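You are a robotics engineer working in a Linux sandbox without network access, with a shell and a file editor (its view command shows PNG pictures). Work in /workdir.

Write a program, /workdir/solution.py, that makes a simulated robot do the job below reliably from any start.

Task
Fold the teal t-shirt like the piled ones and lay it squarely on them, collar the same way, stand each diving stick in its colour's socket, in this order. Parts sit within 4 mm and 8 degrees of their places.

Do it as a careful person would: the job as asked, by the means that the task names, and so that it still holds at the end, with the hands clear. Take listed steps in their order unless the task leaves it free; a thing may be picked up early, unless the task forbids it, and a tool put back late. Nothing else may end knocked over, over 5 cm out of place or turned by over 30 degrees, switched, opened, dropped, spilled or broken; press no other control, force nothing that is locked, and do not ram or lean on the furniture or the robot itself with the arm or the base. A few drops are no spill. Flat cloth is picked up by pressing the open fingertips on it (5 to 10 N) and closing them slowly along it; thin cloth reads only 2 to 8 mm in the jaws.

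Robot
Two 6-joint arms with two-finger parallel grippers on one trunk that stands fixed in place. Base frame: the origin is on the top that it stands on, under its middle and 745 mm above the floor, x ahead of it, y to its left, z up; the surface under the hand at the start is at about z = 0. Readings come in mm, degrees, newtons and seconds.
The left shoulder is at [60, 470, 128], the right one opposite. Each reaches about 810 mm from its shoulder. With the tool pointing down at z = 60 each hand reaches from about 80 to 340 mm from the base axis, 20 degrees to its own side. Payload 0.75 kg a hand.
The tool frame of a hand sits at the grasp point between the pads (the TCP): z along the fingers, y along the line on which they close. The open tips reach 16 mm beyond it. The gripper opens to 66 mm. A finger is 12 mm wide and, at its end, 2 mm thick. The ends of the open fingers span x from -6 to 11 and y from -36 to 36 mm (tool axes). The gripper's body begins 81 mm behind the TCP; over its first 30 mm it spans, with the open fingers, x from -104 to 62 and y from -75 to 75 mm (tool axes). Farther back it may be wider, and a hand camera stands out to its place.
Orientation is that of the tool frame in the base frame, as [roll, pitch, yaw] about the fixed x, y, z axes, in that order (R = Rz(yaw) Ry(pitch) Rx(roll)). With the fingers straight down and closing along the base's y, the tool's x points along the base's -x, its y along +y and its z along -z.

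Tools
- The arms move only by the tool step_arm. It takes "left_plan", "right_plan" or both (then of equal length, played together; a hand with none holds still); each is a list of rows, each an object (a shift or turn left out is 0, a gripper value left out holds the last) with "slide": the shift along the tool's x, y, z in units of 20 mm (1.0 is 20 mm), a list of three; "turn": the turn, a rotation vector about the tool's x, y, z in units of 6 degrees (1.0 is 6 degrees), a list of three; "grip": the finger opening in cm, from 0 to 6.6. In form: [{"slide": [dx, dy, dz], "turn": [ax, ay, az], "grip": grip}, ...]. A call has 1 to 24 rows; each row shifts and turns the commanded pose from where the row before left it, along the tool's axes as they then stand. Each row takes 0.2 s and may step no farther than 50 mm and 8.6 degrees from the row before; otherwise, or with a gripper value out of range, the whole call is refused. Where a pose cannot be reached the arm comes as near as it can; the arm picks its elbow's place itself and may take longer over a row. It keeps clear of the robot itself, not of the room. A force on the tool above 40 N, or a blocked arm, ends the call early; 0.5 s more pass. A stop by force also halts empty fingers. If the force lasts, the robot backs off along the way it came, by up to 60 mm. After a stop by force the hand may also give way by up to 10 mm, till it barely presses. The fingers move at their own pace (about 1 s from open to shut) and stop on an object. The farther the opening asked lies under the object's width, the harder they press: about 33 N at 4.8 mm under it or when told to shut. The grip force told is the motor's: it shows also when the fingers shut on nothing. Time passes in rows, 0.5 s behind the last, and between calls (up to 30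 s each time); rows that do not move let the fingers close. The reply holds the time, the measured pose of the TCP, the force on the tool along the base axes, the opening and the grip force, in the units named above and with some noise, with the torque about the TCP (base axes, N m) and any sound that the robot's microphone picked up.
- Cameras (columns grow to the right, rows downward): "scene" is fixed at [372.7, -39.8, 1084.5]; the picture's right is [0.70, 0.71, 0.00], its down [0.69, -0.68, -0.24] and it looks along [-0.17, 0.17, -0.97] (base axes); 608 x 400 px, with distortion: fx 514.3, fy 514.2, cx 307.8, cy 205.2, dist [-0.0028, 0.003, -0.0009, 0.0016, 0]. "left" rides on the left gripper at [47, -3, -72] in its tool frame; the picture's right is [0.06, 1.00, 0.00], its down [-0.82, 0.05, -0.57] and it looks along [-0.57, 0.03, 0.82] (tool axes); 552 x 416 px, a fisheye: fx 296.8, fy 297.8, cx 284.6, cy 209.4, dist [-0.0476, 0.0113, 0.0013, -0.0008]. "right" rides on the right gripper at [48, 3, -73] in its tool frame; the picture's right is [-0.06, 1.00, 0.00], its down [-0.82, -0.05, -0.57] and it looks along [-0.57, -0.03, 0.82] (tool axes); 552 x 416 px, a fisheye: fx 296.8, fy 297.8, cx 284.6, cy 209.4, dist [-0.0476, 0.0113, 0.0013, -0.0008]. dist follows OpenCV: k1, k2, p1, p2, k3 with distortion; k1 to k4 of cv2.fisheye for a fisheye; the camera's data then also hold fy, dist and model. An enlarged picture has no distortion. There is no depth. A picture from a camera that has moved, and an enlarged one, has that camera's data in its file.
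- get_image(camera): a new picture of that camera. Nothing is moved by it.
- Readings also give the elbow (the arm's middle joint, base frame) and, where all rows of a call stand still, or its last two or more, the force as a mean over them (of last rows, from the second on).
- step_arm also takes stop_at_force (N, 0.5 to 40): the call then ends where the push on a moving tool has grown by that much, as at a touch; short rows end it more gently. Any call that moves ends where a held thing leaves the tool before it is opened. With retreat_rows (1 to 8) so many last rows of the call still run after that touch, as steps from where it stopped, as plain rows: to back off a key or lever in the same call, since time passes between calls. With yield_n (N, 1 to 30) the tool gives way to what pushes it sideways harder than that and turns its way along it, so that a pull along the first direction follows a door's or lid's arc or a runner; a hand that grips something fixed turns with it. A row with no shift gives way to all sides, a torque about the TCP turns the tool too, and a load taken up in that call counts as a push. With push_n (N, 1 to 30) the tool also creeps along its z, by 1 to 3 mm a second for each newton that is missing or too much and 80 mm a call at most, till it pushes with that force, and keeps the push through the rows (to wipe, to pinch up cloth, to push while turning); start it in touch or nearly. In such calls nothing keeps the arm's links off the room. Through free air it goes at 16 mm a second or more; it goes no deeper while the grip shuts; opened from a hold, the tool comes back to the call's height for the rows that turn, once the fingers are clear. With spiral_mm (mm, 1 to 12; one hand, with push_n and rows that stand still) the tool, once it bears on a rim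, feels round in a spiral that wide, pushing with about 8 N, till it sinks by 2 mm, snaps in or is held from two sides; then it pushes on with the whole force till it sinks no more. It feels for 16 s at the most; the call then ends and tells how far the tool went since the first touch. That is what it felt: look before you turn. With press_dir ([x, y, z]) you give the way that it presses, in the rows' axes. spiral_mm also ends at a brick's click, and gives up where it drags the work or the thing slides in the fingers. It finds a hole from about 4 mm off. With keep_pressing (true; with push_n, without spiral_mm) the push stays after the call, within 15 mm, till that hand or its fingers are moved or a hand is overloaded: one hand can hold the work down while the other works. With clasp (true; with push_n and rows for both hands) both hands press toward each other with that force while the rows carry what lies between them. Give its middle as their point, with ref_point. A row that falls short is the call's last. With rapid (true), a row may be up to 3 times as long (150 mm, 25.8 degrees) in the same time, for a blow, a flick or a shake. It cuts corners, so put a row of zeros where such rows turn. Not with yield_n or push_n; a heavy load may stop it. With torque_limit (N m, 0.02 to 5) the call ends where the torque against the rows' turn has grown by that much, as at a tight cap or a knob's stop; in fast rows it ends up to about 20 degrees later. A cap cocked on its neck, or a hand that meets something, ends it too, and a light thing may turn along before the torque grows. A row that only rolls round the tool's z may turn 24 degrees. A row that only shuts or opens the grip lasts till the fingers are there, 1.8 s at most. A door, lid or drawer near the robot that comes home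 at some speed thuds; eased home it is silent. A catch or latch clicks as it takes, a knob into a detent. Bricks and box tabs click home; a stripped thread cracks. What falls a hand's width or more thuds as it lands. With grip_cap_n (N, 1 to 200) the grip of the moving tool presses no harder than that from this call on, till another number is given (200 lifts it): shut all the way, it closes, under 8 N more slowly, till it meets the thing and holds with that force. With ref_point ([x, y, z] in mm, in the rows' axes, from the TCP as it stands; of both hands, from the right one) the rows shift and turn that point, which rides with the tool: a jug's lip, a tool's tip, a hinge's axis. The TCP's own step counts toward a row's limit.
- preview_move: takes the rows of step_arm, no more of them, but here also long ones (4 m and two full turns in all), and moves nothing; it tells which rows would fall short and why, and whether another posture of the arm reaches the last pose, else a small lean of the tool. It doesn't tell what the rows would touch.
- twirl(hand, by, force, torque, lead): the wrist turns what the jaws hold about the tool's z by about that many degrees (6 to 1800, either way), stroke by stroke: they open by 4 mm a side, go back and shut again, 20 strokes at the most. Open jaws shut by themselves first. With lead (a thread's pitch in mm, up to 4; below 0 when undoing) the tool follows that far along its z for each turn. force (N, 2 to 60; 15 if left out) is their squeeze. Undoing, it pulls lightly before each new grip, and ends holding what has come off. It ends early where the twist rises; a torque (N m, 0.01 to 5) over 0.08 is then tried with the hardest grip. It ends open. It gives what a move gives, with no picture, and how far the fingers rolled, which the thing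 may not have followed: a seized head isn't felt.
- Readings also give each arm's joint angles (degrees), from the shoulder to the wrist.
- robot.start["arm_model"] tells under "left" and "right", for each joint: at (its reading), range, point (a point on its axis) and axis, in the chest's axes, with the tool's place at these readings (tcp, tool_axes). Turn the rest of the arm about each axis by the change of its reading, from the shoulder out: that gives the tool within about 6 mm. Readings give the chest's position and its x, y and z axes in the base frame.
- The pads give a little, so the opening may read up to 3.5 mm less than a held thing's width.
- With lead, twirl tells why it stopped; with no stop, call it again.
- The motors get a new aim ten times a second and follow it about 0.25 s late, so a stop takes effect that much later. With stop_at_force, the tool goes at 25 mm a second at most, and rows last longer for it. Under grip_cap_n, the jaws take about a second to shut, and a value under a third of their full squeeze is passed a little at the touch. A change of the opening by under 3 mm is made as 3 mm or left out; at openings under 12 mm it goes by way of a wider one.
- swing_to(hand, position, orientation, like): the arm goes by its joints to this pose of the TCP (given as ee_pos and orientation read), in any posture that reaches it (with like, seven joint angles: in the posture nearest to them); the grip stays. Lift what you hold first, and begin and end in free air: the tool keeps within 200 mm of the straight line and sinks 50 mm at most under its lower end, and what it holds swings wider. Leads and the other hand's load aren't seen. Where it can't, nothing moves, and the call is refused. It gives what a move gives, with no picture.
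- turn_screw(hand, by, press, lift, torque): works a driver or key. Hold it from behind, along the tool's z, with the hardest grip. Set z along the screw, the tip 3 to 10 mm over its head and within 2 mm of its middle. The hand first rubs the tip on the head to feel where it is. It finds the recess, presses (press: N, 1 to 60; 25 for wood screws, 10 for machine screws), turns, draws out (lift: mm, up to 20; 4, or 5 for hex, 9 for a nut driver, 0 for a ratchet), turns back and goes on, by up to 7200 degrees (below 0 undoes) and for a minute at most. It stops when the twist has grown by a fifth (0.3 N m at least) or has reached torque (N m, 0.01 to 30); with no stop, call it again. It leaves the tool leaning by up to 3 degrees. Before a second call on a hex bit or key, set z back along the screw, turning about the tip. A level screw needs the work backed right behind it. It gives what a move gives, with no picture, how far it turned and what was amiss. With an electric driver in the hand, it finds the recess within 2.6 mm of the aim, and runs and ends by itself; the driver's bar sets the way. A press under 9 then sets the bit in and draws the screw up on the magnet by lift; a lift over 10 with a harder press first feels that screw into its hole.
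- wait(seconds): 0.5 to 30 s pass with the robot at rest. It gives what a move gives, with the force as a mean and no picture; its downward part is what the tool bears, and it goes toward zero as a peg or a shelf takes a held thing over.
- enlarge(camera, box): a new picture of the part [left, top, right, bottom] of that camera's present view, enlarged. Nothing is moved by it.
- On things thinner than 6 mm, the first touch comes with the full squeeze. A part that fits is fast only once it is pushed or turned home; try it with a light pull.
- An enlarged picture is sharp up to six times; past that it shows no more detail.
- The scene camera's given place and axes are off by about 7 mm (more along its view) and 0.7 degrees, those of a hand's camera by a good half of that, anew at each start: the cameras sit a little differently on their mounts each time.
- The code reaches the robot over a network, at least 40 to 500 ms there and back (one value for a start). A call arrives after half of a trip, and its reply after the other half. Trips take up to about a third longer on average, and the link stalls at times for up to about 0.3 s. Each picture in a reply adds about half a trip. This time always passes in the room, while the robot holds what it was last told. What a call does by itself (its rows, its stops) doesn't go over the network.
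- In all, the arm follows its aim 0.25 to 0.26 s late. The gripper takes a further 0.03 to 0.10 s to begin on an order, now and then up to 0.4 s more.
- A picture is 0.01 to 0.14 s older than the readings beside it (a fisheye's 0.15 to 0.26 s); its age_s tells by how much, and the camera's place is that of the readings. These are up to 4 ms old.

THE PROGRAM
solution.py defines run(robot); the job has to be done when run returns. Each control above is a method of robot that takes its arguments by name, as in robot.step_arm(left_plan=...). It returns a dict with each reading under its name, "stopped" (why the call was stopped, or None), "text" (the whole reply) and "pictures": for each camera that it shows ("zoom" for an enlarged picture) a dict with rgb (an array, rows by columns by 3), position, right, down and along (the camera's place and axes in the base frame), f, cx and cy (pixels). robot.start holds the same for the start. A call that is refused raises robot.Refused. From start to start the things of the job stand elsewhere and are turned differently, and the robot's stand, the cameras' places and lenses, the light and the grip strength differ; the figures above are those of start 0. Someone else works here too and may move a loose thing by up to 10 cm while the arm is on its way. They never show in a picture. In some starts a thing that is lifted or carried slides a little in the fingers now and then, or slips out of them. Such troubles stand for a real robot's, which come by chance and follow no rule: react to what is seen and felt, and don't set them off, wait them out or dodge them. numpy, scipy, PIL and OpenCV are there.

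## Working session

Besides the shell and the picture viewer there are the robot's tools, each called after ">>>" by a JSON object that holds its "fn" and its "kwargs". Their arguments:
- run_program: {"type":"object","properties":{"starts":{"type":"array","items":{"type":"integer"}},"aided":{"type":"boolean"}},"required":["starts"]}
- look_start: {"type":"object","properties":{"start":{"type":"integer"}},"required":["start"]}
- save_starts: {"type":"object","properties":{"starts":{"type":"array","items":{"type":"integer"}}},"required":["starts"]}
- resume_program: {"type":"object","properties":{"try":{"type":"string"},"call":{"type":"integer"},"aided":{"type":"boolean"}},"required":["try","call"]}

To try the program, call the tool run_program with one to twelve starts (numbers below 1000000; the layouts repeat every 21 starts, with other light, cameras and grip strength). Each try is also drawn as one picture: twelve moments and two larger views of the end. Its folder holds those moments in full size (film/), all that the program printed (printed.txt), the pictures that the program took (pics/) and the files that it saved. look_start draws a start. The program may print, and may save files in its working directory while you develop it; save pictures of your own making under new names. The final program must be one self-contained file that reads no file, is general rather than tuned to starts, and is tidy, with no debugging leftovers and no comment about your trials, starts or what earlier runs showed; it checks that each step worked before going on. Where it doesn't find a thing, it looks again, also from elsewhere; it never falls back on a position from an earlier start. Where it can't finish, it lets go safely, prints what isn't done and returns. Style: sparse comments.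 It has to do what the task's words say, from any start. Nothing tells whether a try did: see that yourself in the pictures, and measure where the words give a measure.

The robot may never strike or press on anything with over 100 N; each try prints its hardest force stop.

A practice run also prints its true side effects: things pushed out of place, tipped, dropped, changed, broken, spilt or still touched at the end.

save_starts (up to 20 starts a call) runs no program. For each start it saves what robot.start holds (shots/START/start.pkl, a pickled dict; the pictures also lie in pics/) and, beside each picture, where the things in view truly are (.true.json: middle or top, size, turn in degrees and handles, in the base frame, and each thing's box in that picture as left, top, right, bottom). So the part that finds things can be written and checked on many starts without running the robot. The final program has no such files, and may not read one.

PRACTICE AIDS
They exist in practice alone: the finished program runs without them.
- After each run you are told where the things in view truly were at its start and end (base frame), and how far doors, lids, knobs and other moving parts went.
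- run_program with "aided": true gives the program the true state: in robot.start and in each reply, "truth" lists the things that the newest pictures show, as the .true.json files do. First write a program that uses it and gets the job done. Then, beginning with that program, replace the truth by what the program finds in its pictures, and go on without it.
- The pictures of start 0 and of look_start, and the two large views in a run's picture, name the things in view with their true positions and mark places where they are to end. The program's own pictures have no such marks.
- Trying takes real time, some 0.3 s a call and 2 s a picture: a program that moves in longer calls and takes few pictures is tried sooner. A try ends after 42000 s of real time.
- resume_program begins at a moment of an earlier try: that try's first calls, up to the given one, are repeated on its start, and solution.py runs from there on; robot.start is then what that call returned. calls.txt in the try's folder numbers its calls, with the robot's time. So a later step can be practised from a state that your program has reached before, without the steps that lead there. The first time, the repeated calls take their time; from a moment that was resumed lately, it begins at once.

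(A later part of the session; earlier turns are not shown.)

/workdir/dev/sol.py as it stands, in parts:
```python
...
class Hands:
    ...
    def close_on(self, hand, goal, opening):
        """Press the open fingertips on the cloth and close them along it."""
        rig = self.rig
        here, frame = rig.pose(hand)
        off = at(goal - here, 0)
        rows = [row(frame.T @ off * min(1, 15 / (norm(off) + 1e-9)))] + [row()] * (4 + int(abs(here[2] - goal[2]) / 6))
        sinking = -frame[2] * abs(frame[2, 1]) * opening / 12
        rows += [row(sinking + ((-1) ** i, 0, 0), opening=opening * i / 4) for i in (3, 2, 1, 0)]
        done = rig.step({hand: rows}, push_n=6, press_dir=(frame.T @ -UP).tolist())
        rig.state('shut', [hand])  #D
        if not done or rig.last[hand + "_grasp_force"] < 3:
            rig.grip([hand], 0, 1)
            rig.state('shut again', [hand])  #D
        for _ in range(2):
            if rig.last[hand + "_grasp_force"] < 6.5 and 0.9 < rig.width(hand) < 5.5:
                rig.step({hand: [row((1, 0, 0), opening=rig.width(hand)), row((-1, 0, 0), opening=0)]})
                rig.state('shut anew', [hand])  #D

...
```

```bash
cd /workdir/dev
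for d in ../runs/02[234]_*; do awk -v n=${d: -3} '/TRANSFER/{f=1; s=n} f&&/shut|carried/{x=$0; sub(/^[^]]*\] /,"",x); gsub(/\[[^]]*\]/,"",x); gsub(/ F /,"",x); s=s" | "x} f&&/carried/{print s; f=0}' $d/log.txt; done | sed 's/shut again/A/g; s/shut anew/N/g; s/shut //g; s/carried/C/; s/  */ /g' | cut -c1-210; sed -n '/^class Arm/,/^class View/p' src/a_core.py | grep -v "#D" | sed -n '/def nearest/,/def room/p' | head -70
```

```text
168 | l:w8.4 g28.0 | r:w6.8 g22.4 | C l:w8.0 g26.1 r:w6.4 g21.7 
171 | l:w7.2 g24.0 | r:w7.8 g20.4 | C l:w6.7 g21.4 r:w6.8 g18.7 
172 | l:w11.2 g24.4 | r:w7.9 g25.0 | C l:w10.4 g23.7 r:w7.2 g22.6 
173 | l:w8.0 g22.9 | r:w7.7 g25.4 | C l:w7.7 g21.1 r:w7.3 g23.3 
174 | l:w7.4 g21.8 | r:w7.9 g19.3 | C l:w6.2 g18.1 r:w7.0 g15.2 
175 | l:w6.3 g26.0 | r:w7.9 g24.1 | C l:w5.9 g25.3 r:w7.6 g23.8 
176 | l:w11.3 g21.1 | r:w6.2 g15.9 | C l:w10.4 g18.7 r:w5.5 g14.1 
179 | l:w7.3 g20.2 | r:w8.3 g18.0 | C l:w6.5 g18.0 r:w7.5 g16.1 
186 | l:w6.2 g16.0 | r:w8.2 g26.4 | C l:w4.7 g33.2 r:w7.0 g24.0 
188 | l:w8.1 g19.6 | r:w8.7 g22.0 | C l:w6.9 g17.2 r:w7.4 g19.2 
189 | l:w8.0 g27.3 | r:w8.0 g20.7 | C l:w7.6 g25.8 r:w6.7 g16.1 
189 | l:w12.8 g30.7 | r:w6.1 g20.1 | C l:w9.9 g21.2 r:w5.0 g33.5 
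189 | l:w6.9 g22.1 | r:w8.0 g24.4 | C l:w6.7 g21.7 r:w7.1 g21.5 
191 | l:w4.6 g5.8 | N l:w3.2 g33.2 | r:w8.8 g31.8 | l:w3.2 g32.9 | C l:w3.0 g33.6 r:w7.6 g28.0 
191 | r:w5.0 g22.9 | C r:w4.6 g21.3 
194 | l:w7.6 g22.8 | r:w10.1 g31.2 | C l:w6.5 g18.6 r:w8.6 g26.9 
194 | l:w7.6 g29.8 | r:w6.8 g17.1 | C l:w6.1 g24.8 r:w6.5 g16.0 
198 | l:w6.3 g14.4 | r:w5.9 g19.3 | C l:w5.2 g26.4 r:w5.6 g18.1 
198 | r:w6.1 g10.1 | C r:w4.5 g26.1 
202 | l:w8.6 g15.1 | r:w8.1 g15.1 | C l:w7.2 g11.5 r:w7.4 g13.0 
202 | l:w9.8 g18.9 | r:w7.3 g16.3 | C l:w7.2 g13.3 r:w7.2 g15.4 
202 | l:w7.8 g18.3 | r:w8.6 g21.3 | C l:w7.2 g16.4 r:w7.7 g19.2 
204 | l:w9.5 g33.0 | r:w8.7 g30.5 | C l:w8.4 g30.1 r:w7.2 g28.7 
204 | l:w10.3 g29.9 | r:w8.0 g18.3 | C l:w7.2 g23.2 r:w7.2 g16.1 
204 | l:w9.5 g32.8 | r:w6.8 g23.8 | C l:w8.4 g29.0 r:w6.5 g22.2 
205 | l:w7.0 g13.8 | r:w11.0 g22.9 | C l:w6.2 g12.3 r:w9.0 g18.4 
205 | l:w8.5 g22.9 | r:w10.8 g20.4 | C l:w6.5 g18.7 r:w10.0 g19.6 
208 | l:w7.5 g25.1 | r:w8.7 g32.9 | C l:w7.2 g24.3 r:w7.5 g28.9 
208 | l:w6.7 g27.2 | r:w7.8 g31.0 | C l:w6.1 g26.0 r:w7.0 g28.0 
208 | l:w8.1 g20.9 | r:w10.1 g31.4 | C l:w7.0 g17.7 r:w9.0 g28.2 
211 | l:w7.7 g15.2 | r:w9.7 g20.0 | C l:w7.0 g14.1 r:w7.7 g15.9 
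211 | l:w8.8 g19.6 | r:w8.1 g16.4 | C l:w7.7 g18.1 r:w6.2 g11.9 
212 | l:w5.5 g17.2 | r:w5.7 g15.6 | l:w7.5 g29.3 | C l:w6.8 g27.3 r:w4.2 g33.1 
213 | l:w7.0 g24.2 | r:w7.4 g20.2 | C l:w6.3 g21.3 r:w7.0 g18.9 
214 | l:w7.3 g22.1 | r:w8.1 g19.0 | C l:w6.8 g21.6 r:w7.0 g15.5 
214 | l:w7.0 g20.6 | r:w6.2 g21.0 | C l:w6.8 g19.6 r:w5.1 g17.9 
217 | l:w7.3 g21.3 | r:w7.9 g25.5 | C l:w6.6 g20.3 r:w7.3 g24.2 
219 | l:w11.8 g20.4 | r:w10.9 g19.9 | C l:w10.3 g17.0 r:w8.2 g14.6 
220 | l:w8.2 g19.1 | r:w9.0 g21.2 | C l:w7.6 g17.7 r:w7.6 g19.9 
221 | l:w7.9 g15.7 | r:w9.1 g19.6 | C l:w7.0 g14.3 r:w8.4 g20.0 
221 | l:w9.1 g20.2 | r:w8.6 g14.6 | C l:w7.4 g17.9 r:w7.4 g12.1 
222 | l:w7.0 g4.4 | r:w8.8 g22.8 | C l:w6.6 g3.8 r:w7.5 g21.8 
224 | l:w6.5 g9.0 | r:w8.4 g21.5 | C l:w3.8 g22.6 r:w7.3 g19.4 
227 | l:w7.8 g19.0 | r:w8.8 g32.7 | C l:w6.8 g14.9 r:w7.5 g29.1 
227 | l:w8.6 g32.6 | r:w7.5 g23.7 | C l:w7.8 g30.8 r:w6.8 g21.1 
230 | l:w7.9 g16.5 | r:w7.9 g21.1 | C l:w7.2 g13.8 r:w6.8 g19.2 
    def nearest(self, pose, near):
        """The pose itself or, out of reach, one that leans and shifts as little as it must; and its joints."""
        out = at(bearing(self.toward(pose[0])), 0)
        for lean, shift in self.LEEWAY:
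            option = pose[0] + out * shift, turned(np.cross(UP, out) * lean) @ pose[1]
            q = self.inverse(option, near)
            if q is not None:
                return option, q
        raise Trouble(f"the {self.name} hand cannot reach {pose[0].round()}")

    def route(self, q, start, end):
        """Poses from start to end: straight where the joints and the mast allow it, else in a bow or by the joints."""
        steps = np.linspace(0, 1, int(4 + norm(end[0] - start[0]) / 20 + norm(turn_between(start[1], end[1])) / 5))[1:]
        places, frames = (vec(part) for part in zip(*(blend(start, end, t) for t in steps)))
        needed = min(30, self.room(*start) - 4, self.room(*end) - 4)
        for bow in (0, 50, 100, 150):
            bowed = places + np.outer(np.sin(steps * np.pi), (bow, 0, 0))
            if self.room(bowed, frames).min() < needed:
                continue
            now = q
            for i, (options, ok) in enumerate(zip(*(np.swapaxes(a, 0, 1) for a in self.solve(bowed, frames)))):
                step = min(options[ok], key=lambda o: np.abs(o - now).max(), default=None)
                if step is not None and (np.abs(step - now).max() < 30 or max(abs(now[4]), abs(step[4])) < 12):
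                    now = step
                elif i > 1:
                    break
            else:
                return list(zip(bowed, frames)), now
        goal = self.nearest(end, q)[1]
        return [self.forward(q + (goal - q) * t) for t in np.linspace(0, 1, 31)[1:]], goal


# ---------------------------------------------------------------- pictures

WOOD = vec(155, 125, 90)
COLOURS = {  # hue range, least saturation
    "pink": (315, 352, 0.33), "red": (354, 373, 0.55), "yellow": (38, 62, 0.60),
    "green": (85, 145, 0.33), "blue": (215, 245, 0.35), "purple": (255, 300, 0.35),
    "teal": (160, 208, 0.27),
}
FINGER = vec([3, 30, 19], [12, 30, 19], [12, 38, 19], [18, 80, -45], [-20, 85, -81], [-20, 33, -65], [-8, 30, 0])


class Grid:
    """A top view's raster: rows run along x, columns along y."""

    def __init__(self, low, high, step):
        self.low, self.step = vec(low[:2]), step
        self.xy = np.stack(np.meshgrid(np.arange(low[0], high[0], step), np.arange(low[1], high[1], step),
                                       indexing="ij"), -1)
        self.shape = self.xy.shape[:2]

    def places(self, pixels):
        return self.low + vec(pixels).reshape(-1, 2)[:, ::-1] * self.step

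    def pixels(self, places):
        return (((vec(places)[..., :2] - self.low) / self.step)[..., ::-1]).round().astype(np.int32)

    def fill(self, polygon):
        return cv2.fillPoly(np.zeros(self.shape, np.uint8), [self.pixels(polygon)], 1) > 0

    def disc(self, diameter):
        return cv2.getStructuringElement(cv2.MORPH_ELLIPSE, (int(diameter / self.step) | 1,) * 2)

    def outlines(self, mask):
        found = cv2.findContours(mask.astype(np.uint8), cv2.RETR_EXTERNAL, cv2.CHAIN_APPROX_NONE)[0]
        return [self.places(c) for c in sorted(found, key=cv2.contourArea, reverse=True)]


class View:
```

```bash
cd /workdir/dev; wc -l src/*.py; cat ed.py; cat build.py
```

```text
   486 src/a_core.py
   131 src/b_marks.py
   234 src/c_sight.py
   210 src/d_cloth.py
   449 src/e_shirt.py
   336 src/f_sticks.py
    31 src/z_main.py
  1877 total
def sub(f,a,b):
    s=open('/workdir/dev/src/'+f).read(); assert s.count(a)==1,(f,a,s.count(a)); open('/workdir/dev/src/'+f,'w').write(s.replace(a,b))
def cut(f,a,b,new):
    s=open('/workdir/dev/src/'+f).read(); i=s.index(a); j=s.index(b,i) if b else len(s); open('/workdir/dev/src/'+f,'w').write(s[:i]+new+s[j:])
A,B,C,D,E,F,Z='a_core.py b_marks.py c_sight.py d_cloth.py e_shirt.py f_sticks.py z_main.py'.split()
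"""build.py [final] : joins src/*.py into solution.py; lines tagged #D are for development, #F for the final file"""
import sys,glob,re
final='final' in sys.argv; extra=[a for a in sys.argv[1:] if a.endswith('.py')]
src=''.join(open(f).read() for f in sorted(glob.glob('/workdir/dev/src/*.py'))+extra)
out=[]
for l in src.split('\n'):
    if l.endswith('#D'):
        if not final: out.append(l)
    elif l.endswith('#F'):
        if final: out.append(l[:-2].rstrip())
    else: out.append(l)
txt='\n'.join(out)
if final: txt=re.sub(r'\n{3,}(?=[ ]+\S)','\n\n',re.sub(r'\n{4,}','\n\n\n',txt))
open('/workdir/solution.py','w').write(txt)
if not final: open('/workdir/dev/sol.py','w').write(txt)
```

```bash
cd /workdir/dev; cat src/e_shirt.py | head -420
```

```text
# ---------------------------------------------------------------- folding the shirt

LENGTH, HALF_WIDTH, DIAGONAL, FLAT_AREA = 428.0, 150.0, 405.0, 112000.0
SLEEVE_FOLD, SLEEVE_AT, SLEEVE_BACK, HEM_FOLD, HEM_AT, CREASE = 74.0, 266.0, -20.0, 62.0, 22.0, 208.0
THIN_PINCH, HEM_PINCH, THICK_PINCH, SCOOP, HALF_APART = 26.0, 34.0, 50.0, 35.0, 66.0
FOLD_CORNER, HEM_ON_SLANT = (215, 70), (124, 251)
TIME_ALLOWED, TIME_TO_FOLD = 34000.0, 4000.0
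TIME_ALLOWED = 11000.0  #D
ASIDE = vec(250, 330, 280), aim(-40, 90), 66


def roomiest(margins, xs, ys, angles):
    """The frame whose smallest margins are widest."""
    frames = (Frame((x, y), angle) for x, y, angle in itertools.product(xs, ys, angles))
    best = min(frames, key=lambda frame: np.exp(-np.hstack(margins(frame)) / 15).sum())  #D
    roomiest.margins = np.hstack(margins(best)).round().astype(int).tolist()  #D
    return best  #D
    return min(frames, key=lambda frame: np.exp(-np.hstack(margins(frame)) / 15).sum())  #F


def both(frame, s, w, z):
    """Places for the left and the right hand; s, w and z are each one number or one for each hand."""
    return [at(frame.place(*p[:2]), p[2]) for p in np.broadcast(s, w, z)]


class ShirtJob:
    """Spreads the shirt on its front, folds its sides and its lower half, and turns it over onto the pile."""

    def __init__(self, rig, marks):
        self.rig, self.left, self.right = rig, rig.arms["left"], rig.arms["right"]
        self.deadline = time.time() + TIME_ALLOWED
        rig.move(right=park(rig, "right"))
        self.pile = find_pile(rig)
        self.sticks = vec([p[:2] + (0, d) for p in marks.values() for d in (-60, 0, 60)])
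        self.look([(330, -430), (330, -200)])
        self.edge = table_edge(self.shirt.views)
        self.lane = roomiest(self.lane_margins, range(90, 240, 10), range(-440, -100, 10), range(0, 31, 3))
        rig.log('lane', self.lane.origin, self.lane.angle, 'edge', self.edge, roomiest.margins)  #D
        self.bed = roomiest(self.bed_margins, range(360, 480, 10), range(-180, -40, 10), range(70, 91, 5))
        rig.log('bed', self.bed.origin, self.bed.angle, roomiest.margins)  #D
        self.slant = roomiest(self.slant_margins, range(200, 440, 15), range(-560, -300, 15), range(40, 81, 5))
        rig.log('slant', self.slant.origin, self.slant.angle, roomiest.margins)  #D
        self.hands = Hands(rig, self.pile, self.lane.place(270, 40), self.edge)
        self.lead, self.hem_near, self.draws, self.sleeves = None, None, 0, vec(0, 0)

    def spare_reach(self, points):
        """How much farther the left hand could pinch; beside the pile it has to stay steep to clear it."""
        ways = vec(points).reshape(-1, 2) - self.left.shoulder[:2]
        distances = norm(ways, axis=1)
        camera = self.left.shoulder[:2] + ways * (1 - 112 / distances)[:, None]
        return np.where(off_pile(self.pile, camera) < 20, 708, 746) - distances

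    def spare_for_two(self, body):
        """How much reach the left hand has left when it helps to fold the hem up to the shoulders."""
        return self.spare_reach(body.place(16, 58))[0], 768 - self.left.distance(body.place(385, 58))

    def in_reach(self, places, reach):
        """Places for both hands, shifted as far as the left one needs."""
        way = self.left.shoulder - places[0]
        return places + at(unit(way[:2]), 0) * max(norm(way[:2]) - np.sqrt(reach ** 2 - way[2] ** 2), 0)

    def lane_margins(self, lane):
        """The lane is where the shirt is folded: it starts in the middle of the hem and runs toward the collar."""
        corners = self.pile.places([(s, w) for s in (0, PILE_LENGTH) for w in (-PILE_WIDTH / 2, PILE_WIDTH / 2)])
        return (self.spare_reach(lane.places([(18, 139), FOLD_CORNER])) + (0, 30), vec(self.spare_for_two(lane)) + 12,
                (norm(lane.places([(5, -140), (5, -100), (5, -60)]) - self.right.shoulder[:2], axis=1).min() - 150) * 2,
                self.edge + vec(5, 30) - lane.places([(410, -60), (320, -230)])[:, 0],
                lane.local(corners)[:, 1].min() - HALF_WIDTH + 5,
                lane.local(self.sticks)[:, 1].min() - HALF_WIDTH,
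                off_pile(self.pile, lane.places([(230, 195), (320, 230)])).min() / 2 + 45,
                660 - self.right.distance(lane.place(300, 220)),
                lane.place(20, 132)[0] - 85)

    def bed_margins(self, bed):
        """The bed is where the heap is drawn out into a long bundle: it starts at the bundle's head."""
        head, tail = bed.places([(0, 0), (-410, 0)])
        return (self.spare_reach(head) + 10, off_pile(self.pile, head) - 20, norm(self.sticks - head, axis=1).min() - 25,
                self.edge - 130 - tail[0], self.edge - 50 - head[0], 45 - abs(head[0] - 380) / 5, 30 - head[1] / 10,
                bed.angle / 2)

    def slant_margins(self, slant):
        """The slant is where the shirt is laid by its diagonal: from a corner of the hem to a point of the neck."""
        neck, hem, hanging, sleeve, tail = slant.places([(DIAGONAL, 0), HEM_ON_SLANT, (0, 265), (420, 170), (-20, 0)])
        return (self.spare_reach([neck, hem]) - (-5, 15), off_pile(self.pile, [neck, hem]) - (25, 45),
                norm(hanging) - 160, hem[0] - 92, self.right.distance(hanging) - 130, self.edge - 15 - neck[0],
                norm(self.sticks - neck, axis=1).min() - 30, off_pile(self.pile, sleeve) / 4 + 40,
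                55 - abs(slant.angle - 26 - self.lane.angle) / 2, self.right.distance(tail) - 155)

    def look(self, spots=None):
        rig = self.rig
        if norm(rig.pose("left")[0] - ASIDE[0]) > 40:
            rig.move(left=ASIDE)
        spots = self.lane.places([(60, 20), (300, 110), (280, -130)]) if spots is None else spots
        relief = 5 + PILE_TOP * (off_pile(self.pile, DESK.xy) < -6)
        self.shirt = survey(rig, "right", spots, pick_shirt, relief, [(300, 0), (300, -620), (250, 200), (450, -300)])
        if self.shirt is None:
            raise Trouble("the teal t-shirt was not found")
        t = rig.truth.get('teal t-shirt')  #D
        if t: rig.log('   TRUE', vec(t['own_corners']).astype(int).tolist(), t['neck'], {k: v for k, v in t.items() if k not in ('own_corners', 'neck', 'name', 'corners', 'centre', 'box')})  #D
        return self.look_at_pile() if off_pile(self.pile, self.shirt.outline).max() < 60 else self.shirt

    def look_at_pile(self):
        """Look straight down the pile's corners, where something may hang over."""
        rig, spots = self.rig, self.pile.places([(15, 100), (15, -100), (PILE_LENGTH, -100), (PILE_LENGTH, 100)])
        relief = PILE_TOP + np.interp(self.pile.local(DESK.xy)[..., 0], (0, PILE_LENGTH), (4, 22))
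        rig.move(left=ASIDE)
        views = [look_at(rig, "right", at(spot, PILE_TOP), 400) for spot in spots[1:3]]
        rig.move(right=park(rig, "right"))
        self.shirt = survey(rig, "left", spots, pick_shirt, relief, views=views) or self.shirt
        rig.move(left=ASIDE)
        return self.shirt

    def corners_toward(self, frame, way):
        """The shirt's left and right corner at its near (-1) or far (1) end."""
        return [self.shirt.farthest(vec(way, side) @ frame.axes) for side in (1, -1)]

    def neck_point(self, collar):
        """The point of the neck from which the shirt comes to lie on its front."""
        self.draws = 0
        return collar.place(0, -NECK_POINT if face_up(self.shirt) else NECK_POINT)

    def draw_out(self):
        """Hang the shirt from a corner and lay it down lengthwise; tells whether the right hand could do so.

        If it cannot get at that corner, the left hand brings it over instead.
        """
        hands, shirt, bed = self.hands, self.shirt, self.bed
        collar = find_collar(shirt, 110, 2.7)
        lead, self.lead = self.lead if collar is None else self.neck_point(collar), None
        if lead is not None and abs(shirt.depth(lead)) < 35:
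            peak = shirt.farthest(unit(lead - shirt.middle), norm(shirt.outline - lead, axis=1) < 45)
        else:
            peak = find_peak(shirt)
        out, tail = heading(peak - shirt.middle), bed.place(-410, 0)
        opening, depth = (34, 12) if off_pile(self.pile, shirt.middle) < -50 else (55, 19)
        spot = hands.spot(shirt, peak, depth)
        hand = "right" if hands.gets_at("right", spot, out + 90) or not hands.gets_at("left", spot, out + 90) else "left"
        options = [hands.attitudes(hand, [spot + UP * 6], [out + flip]) for flip in (0, 180)]
        frame = options[int(options[0][0] > options[1][0] + 8)][1][0]
        self.rig.log('DRAW OUT', hand, peak, out, 'lead', lead, 'collar', find_collar.best, [round(o[0]) for o in options])  #D
        hands.pinch(shirt, {hand: (peak, out + 90)}, {hand: frame}, opening, depth)
        if hand == "left":
            hands.carry({"left": [(at(peak, 220), frame)]})
            self.lead = hands.lay_at_refuge("left", 490)
            hands.release(["left"], 45)
            self.look([self.lead, hands.refuge + (0, -80)])
            return False
        toward = self.right.toward(tail)
        hands.carry({"right": [(at(peak, 200), frame), (at(tail, 500), aim(toward, 10))]}, rest=2)
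        hands.carry({"right": [(at(tail, 430), aim(toward, 20)), (at(bed.place(-80, 0), 90), aim(bed.angle - 55, 55)),
                               (at(bed.origin, 30), aim(bed.angle - 45, 65))]}, stride=40)
        hands.release(["right"], 45)
        self.draws, self.lead = self.draws + 1, bed.place(20, 0)
        self.look(bed.places([(-100, 0), (-310, 0)]))
        return True

    def ends_of_bundle(self):
        """Its head, and the corner of its tail that is diagonally opposite when the shirt's back is up."""
        head = self.shirt.farthest(bearing(self.bed.angle))
        return head, self.shirt.farthest(bearing(heading(self.shirt.middle - head) + 36))

    def lay_by_diagonal(self, head, tail):
        """Hang the shirt between a point of its neck and a corner of its hem; laid down sideways, it shows the hem."""
        shirt = self.shirt
        ends = vec([self.hands.spot(shirt, p, 14) for p in (head, tail)])
        span, across = min(norm(ends[0] - ends[1]) - 6, DIAGONAL + 10), heading(head - tail) + 90
        self.rig.log('DIAGONAL', head, tail, span)  #D
        spanned = lambda w, z: both(self.slant, (span, 0), w, z)
        self.hands.transport(shirt, {"left": (head, across), "right": (tail, across)},
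                             [[ends + UP * 130, spanned(200, 330), spanned(265, 330)],
                              [spanned(265, 280), spanned(0, 25)]], 38, 14, 40)
        # Should the hem not show, the same end gets a second chance; after that the ends take turns.
        self.lead = self.slant.place(span + 15 if self.draws == 1 else -15, 0)
        self.hem_near = Frame(self.slant.place(-15, 0), self.slant.angle - 21), 66
        self.look(self.slant.places([(100, 130), (320, 90)]))

    def lay_by_hem(self, hem):
        """Hang the shirt from the corners of its hem and lay it down in the lane."""
        depth = THIN_PINCH / 2 - 2
        half, spot = np.clip(norm(hem[0] - hem[1]) / 2 - depth, 128, 139), self.hands.spot(self.shirt, hem[0], depth)
        if (self.spare_reach(hem[0])[0] < -15 or norm(spot[:2] - hem[0]) > 32
                or not self.hands.gets_at("left", spot, heading(hem[0] - hem[1]) - 90)):
            hem = self.fetch(hem)
        along = heading(hem[0] - hem[1]) - 90
        start = vec([at(self.shirt.inset(p, depth) + bearing(along) * 25, 100) for p in hem])
        self.rig.log('HEM', hem[0], hem[1], norm(hem[0] - hem[1]), 'half', half)  #D
        spanned = lambda s, z: self.in_reach(both(self.lane, s, (half, -half), z), 792)
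        lifting = [spanned(s, z) for s, z in ((200, 300), (320, 430), (430, 445), (500, 430))]
        laying = [spanned(s, z) for s, z in ((500, 290), (420, 230), (80, 50), (18, 22))]
        self.hands.transport(self.shirt, {"left": (hem[0], along), "right": (hem[1], along)},
                             [[start] + lifting, laying], THIN_PINCH, depth, 40)
        self.lead, self.hem_near = None, (Frame(self.lane.place(0, -HALF_WIDTH), self.lane.angle), 110)
        self.look()

    def fetch(self, hem):
        """The right hand takes the hem's left corner to the left hand, if need be onto the pile; returns the hem."""
        shirt, places = self.shirt, DESK.xy[::4, ::4].reshape(-1, 2)
        handy = (self.spare_reach(places) > 30) & (places[:, 0] > 125) & (np.abs(off_pile(self.pile, places) - 8) > 62)
        cost = (norm(places - hem[0], axis=1) + 3 * np.maximum(315 - norm(places - hem[1], axis=1), 0)
                + 2 * np.maximum(shirt.depths[::4, ::4].ravel() + 15, 0) + 1e4 * ~handy)
        to, outward = places[cost.argmin()], unit(unit(hem[0] - hem[1]) + unit(hem[0] - shirt.middle))
        level = PILE_TOP * (off_pile(self.pile, to) < 0)
        self.rig.log('FETCH', hem[0], to - hem[0], 'to', to, level)  #D
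        way = [at(hem[0], level + 60), at(to - outward * 70, level + 75), at(to, level + 20)]
        self.hands.transport(shirt, {"right": (hem[0], heading(outward) + 90)}, [way], 30, 12, 30)
        shirt = self.look([to, shirt.middle, hem[1]])
        corners = shirt.outline[[i for i, _ in shirt.corners(0.45)]]
        gaps = cdist([to + outward * 12, to + unit(hem[1] - to) * min(norm(hem[1] - to), 290)], corners)
        self.rig.log('  fetched', gaps.min(1, initial=np.inf))  #D
        if (gaps.min(1, initial=np.inf) > (45, 90)).any():
            raise Upset("the hem was lost")
        return corners[gaps.argmin(1)]

    def flat_frame(self, hem, skew):
        """The frame of a shirt that lies spread out, with the neck's points at s = LENGTH; else None."""
        middle, square = (hem[0] + hem[1]) / 2, heading(hem[0] - hem[1]) - 90
        collar = find_collar(self.shirt, 150, 4.6, Frame(middle + bearing(square) * (LENGTH - 10), square), 75, 18)
        self.rig.log('collar', collar and (collar.origin, collar.angle, norm(collar.origin - middle), heading(collar.origin - middle)), find_collar.best, 'square', square, 'area', self.shirt.area)  #D
        if collar is None or self.shirt.area < FLAT_AREA or norm(collar.origin - middle) < LENGTH - 48:
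            return None
        axis = heading(collar.origin - middle)
        if (max(abs(wrap(a - axis)) for a in (square, collar.angle)) > skew
                or abs(Frame(middle, axis).local(self.shirt.middle)[1]) > 26):
            return None
        angle = axis + wrap(collar.angle - axis) / 3
        return Frame(collar.origin - bearing(angle) * LENGTH, angle)

    def spread(self):
        """Returns the frame of the shirt once it lies flat on its front."""
        self.hem_near, drapes, turns = None, 0, 0
        while time.time() < self.deadline - TIME_TO_FOLD / 2:
            hem = self.hem_near and find_hem(self.shirt, *self.hem_near)
            if drapes and self.shirt.area > FLAT_AREA:
                hem = self.corners_toward(self.lane, -1)
            body = hem and self.flat_frame(hem, 11 + 3 * drapes)
            if body: self.rig.log('  body', body.origin, body.angle, 'reach', self.spare_reach(body.place(*FOLD_CORNER)), self.spare_for_two(body), 'face up', face_up(self.shirt))  #D
            if body and face_up(self.shirt):
                hem, self.lead = None, self.neck_point(Frame(body.place(LENGTH, 0), body.angle))
            elif body and self.spare_reach(body.place(*FOLD_CORNER))[0] > -75:
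                return body
            elif drapes and not body:
                collar = find_collar(self.shirt, 110, 4.2)
                self.rig.log('  any collar', collar and (collar.origin, collar.angle), find_collar.best)  #D
                if collar is not None and abs(wrap(collar.angle - self.lane.angle)) > 60:
                    hem, self.lead = None, self.neck_point(collar)
            self.hem_near = hem and (Frame(hem[1], heading(hem[0] - hem[1]) - 90), 130)
            try:
                if hem is None or drapes >= 3:
                    self.hem_near, drapes, turns = None, 0, 0
                    if self.draw_out():
                        self.lay_by_diagonal(*self.ends_of_bundle())
                elif face_up(self.shirt) and not drapes + turns:
                    # Hung from the hem's other corner, the shirt turns over.
                    turns += 1
                    self.rig.log('SWAP')  #D
                    self.lay_by_diagonal(self.shirt.farthest(bearing(self.slant.angle - 25)), hem[0])
                else:
                    drapes += 1
                    self.lay_by_hem(hem)
            except Upset as upset:  #D
                self.rig.log('UPSET', upset)  #D
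            except Upset:  #F
                self.look()
        raise Trouble("the t-shirt could not be spread out")

    def follow(self, body, radius=30, turn=18):
        """The body's frame, moved along with the collar."""
        collar = find_collar(self.shirt, 75, 3.6, Frame(body.place(LENGTH, 0), body.angle), radius, turn)
        self.rig.log('  follow', collar and body.local(collar.origin), collar and collar.angle - body.angle, find_collar.best)  #D
        s, w = body.local(self.shirt.outline).T  #D
        self.rig.log('  sides', [(int(w[abs(s - x) < 8].max()), int(w[abs(s - x) < 8].min())) for x in range(15, 420, 48) if (abs(s - x) < 8).any()], 's', s.min(), s.max())  #D
        if collar is None:
            return body
        angle = collar.angle if abs(wrap(collar.angle - body.angle)) > 18 else body.angle
        return Frame(collar.origin - bearing(angle) * LENGTH, angle)

    def persist(self, step, body):
        """Carry out a step of the folding; it is tried again where the shirt has merely moved or been missed."""
        for _ in range(3):
            area, middle = self.shirt.area, self.shirt.middle
            try:
                return step(body)
            except Upset as upset:  #D
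                self.rig.log('UPSET', upset)  #D
            except Upset:  #F
                shift = self.look().middle - middle
                body = self.follow(Frame(body.origin + shift * (norm(shift) > 30), body.angle), 50, 40)
                if abs(self.shirt.area / area - 1) > 0.22:
                    break
        self.lead = self.neck_point(Frame(body.place(LENGTH, 0), body.angle))
        raise Upset("the folding came undone")

    def fold_in(self, body, side, edge, line, least, height, back):
        """Turn the cloth at a point of the edge over the line w = line, and carry it at least that far past it."""
        depth = THIN_PINCH / 2 - 2
        s, w = body.local(self.hands.spot(self.shirt, edge, depth))
        free = side * (w - line) - THIN_PINCH / 2
        radius, middle = (free + max(free, least)) / 2, line - side * max(least - free, 0) / 2
        self.rig.log('FOLD', side, 'at', s, w, 'line', line, 'free', free, 'to', middle - side * radius)  #D
        arc = [at(body.place(max(s, 28) - back * (1 - share) / 2, middle + side * radius * share), z)
               for share, z in ((0.7, 14 + radius / 2), (0, 14 + radius * 0.75), (-0.7, height + radius * 0.35), (-1, height))]
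        self.hands.transport(self.shirt, {"right": (edge, body.angle - side * 90)}, [arc], THIN_PINCH, depth, 28, True)

    def fold_flaps(self, body, edges, lines, leasts, height, back=0):
        folds = [fold for fold in zip((1, -1), edges, lines, leasts) if fold[0] * (body.local(fold[1])[1] - fold[2]) > 26]
        for fold in folds:
            self.fold_in(body, *fold, height, back)
        if folds:
            self.look(body.places([(95, 0), (325, 0)]))
            body = self.follow(body)
        return body

    def fold_sides(self, body):
        s, w = body.local(self.shirt.outline).T
        middle = np.clip((w[s < s.min() + 100].max() + w[s < s.min() + 100].min()) / 2, -10, 10)
        edges = [self.shirt.farthest(side * body.axes[1], np.abs(s - body.local(corner)[0] - HEM_AT) < 6)
                 for side, corner in zip((1, -1), self.corners_toward(body, -1))]
        self.sleeves = np.maximum(self.sleeves, [(side * w[np.abs(s - SLEEVE_AT - 20) < 8]).max() for side in (1, -1)])
        return self.fold_flaps(body, edges, (middle + HEM_FOLD, middle - HEM_FOLD), (48, 48), 16)

    def fold_sleeves(self, body):
        """The sides have drawn the sleeves inward, so these are carried by the length they had lying flat."""
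        s = body.local(self.shirt.outline)[:, 0]
        edges = [self.shirt.farthest(side * body.axes[1], np.abs(s - SLEEVE_AT) < 6) for side in (1, -1)]
        self.rig.log('  sleeves', self.sleeves)  #D
        lengths = np.maximum(self.sleeves - THIN_PINCH + 2 - SLEEVE_FOLD, 70)
        return self.fold_flaps(body, edges, (SLEEVE_FOLD, -SLEEVE_FOLD), lengths, 20, SLEEVE_BACK)

    def end_grips(self, frame, way, depth):
        """Grips for both hands at the shirt's near (-1) or far (1) end, and the s and w of the pinches."""
        s, w = frame.local(self.shirt.outline).T
        end = w[way * s > (way * s).max() - 55]
        if np.ptp(end) > 105:
            middle, apart = (end.max() + end.min()) / 2, np.clip(np.ptp(end) / 2 - 20, 52, HALF_APART)
            grips = {hand: (self.shirt.farthest(way * frame.axes[0], np.abs(w - middle - side * apart) < 4),
                            frame.angle + 180 * (way > 0))
                     for hand, side in (("left", 1), ("right", -1))}
            s, w = frame.local([self.hands.spot(self.shirt, edge, depth) for edge, _ in grips.values()]).T
            if w[0] - w[1] > 80:
                return grips, s, w
        raise Upset("the shirt's end is not square")

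    def draw_over(self, body, s, short):
        """The right hand draws the shirt over by its side, toward the left one."""
        edge = self.shirt.farthest(body.axes[1], np.abs(body.local(self.shirt.outline)[:, 0] - s) < 8)
        to = self.hands.spot(self.shirt, edge, 15)[:2] + body.axes[1] * min(short + 18, 55)
        self.rig.log('NEARER', s, short)  #D
        self.hands.transport(self.shirt, {"right": (edge, body.angle + 90)}, [[at(to, 18), at(to, 16)]], 34, 15, 20)
        self.look(body.places([(95, 20), (325, 20)]))

    def bring_near_end(self, body, inward):
        for allowed in (5, 12, 18):
            _, s, w = self.end_grips(body, -1, 16)
            short = -self.spare_reach(body.place(s[0], w[0]))[0]
            if short < allowed:
                break
            self.draw_over(body, s[0] + inward, short)
            body = self.follow(body, 60)
        return body

    def fold_half(self, body):
        short, depth = -self.spare_for_two(body)[1], HEM_PINCH / 2 - 2
        if short > 12:
            self.draw_over(body, LENGTH - 85, short)
            body = self.follow(body, 70)
        body = self.bring_near_end(body, 15)
        grips, s, w = self.end_grips(body, -1, depth)
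        root = s + HEM_PINCH / 2
        run, shift = 2 * (CREASE - root), self.end_grips(body, 1, depth)[2].mean() - w.mean()
        self.rig.log('HALF', s, w, 'to', root + run, 'shift', shift)  #D
        arc = [self.in_reach(both(body, root + run * f, w + shift * f, 24 + run.mean() * z), 778)
               for f, z in ((0.08, 0.12), (0.28, 0.31), (0.5, 0.38), (0.72, 0.31), (0.92, 0.13), (1, 0))]
        self.hands.transport(self.shirt, grips, [arc], HEM_PINCH, depth, 35, True)
        self.look([body.place(CREASE + 110, 0)])
        return self.follow(body)

    def lay_on_pile(self, body):
        """Hang the folded shirt from its fold and draw it onto the pile."""
        collar = Frame(body.place(LENGTH, 0), body.angle)
        s, w = collar.local(self.shirt.outline).T
        end = w[s < s.min() + 55]
        frame = Frame(collar.origin, collar.angle - heading((200, (end.max() + end.min()) / 2)))
        s, w = frame.local(self.shirt.outline).T
        length, width, depth = -s.min(), np.ptp(w), THICK_PINCH / 2 * np.cos(np.radians(SCOOP))
        self.rig.log('TRANSFER', 'size', length, width, 'angle', frame.angle - collar.angle)  #D
        if abs(length - PILE_LENGTH) > 50 or abs(width - PILE_WIDTH) > 50:
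            raise Upset("the folded shirt is out of shape")
        grips, s, w = self.end_grips(frame, -1, depth)
        free, onto = -s - 6, Frame(self.pile.place(0, 4), self.pile.angle)
        top, end = PILE_TOP + free + 45, free + (PILE_LENGTH - length) / 2 + 8
        lifting = [self.in_reach(both(frame, s + ahead, w, z), 750) for ahead, z in ((35, 75), (80, 175), (100, top))]
        lifting.append(both(onto, 30, w, top))
        laying = [both(onto, end * f, w, PILE_TOP + free * z) for f, z in ((0.2, 0.86), (0.5, 0.58), (0.76, 0.3))]
        laying.append(both(onto, end, w, PILE_TOP + 24))
        ways = [[lifting + [both(onto, start, w, top), both(onto, start, w, PILE_TOP + free + min(start * 0.6, 0))], laying]
                for start in (-25, -5, 15)]
        costs = [self.hands.plan(self.shirt, grips, legs, depth, True, SCOOP)[0] + 25 * i for i, legs in enumerate(ways)]
        self.rig.log('  grips', s, w, 'free', free, 'costs', vec(costs))  #D
        self.hands.transport(self.shirt, grips, ways[np.argmin(costs)], THICK_PINCH, depth, 30, True, SCOOP)
        self.look_at_pile()

    def turn_onto_pile(self, body):
        rig = self.rig
        body = self.bring_near_end(body, 75)
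        rig.move(right=park(rig, "right"))
        self.pile = self.hands.pile = find_pile(rig, self.pile.place(PILE_LENGTH / 2, 0))
        rig.move(left=ASIDE)
        self.lay_on_pile(body)

    def flaw(self):
        """The worst flaw of the shirt's shape and of its place on the pile; 1 is the limit."""
        shirt, size = self.shirt, vec(PILE_LENGTH, PILE_WIDTH)
        frame = squared(shirt.outline, self.pile.angle)[0]
        own, placed = frame.local(shirt.outline), self.pile.local(shirt.outline) - (PILE_LENGTH / 2, 0)
        overhang = np.r_[placed.max(0), -placed.min(0)] - np.tile(size / 2, 2)
        collar = find_collar(shirt, 75, 4.2, Frame(frame.origin, frame.angle + 180), 55, 30)
        sun = coloured(shirt.rgb, "yellow") & shirt.mask
        shape = np.inf if collar is None or not face_up(shirt) else vec(
```

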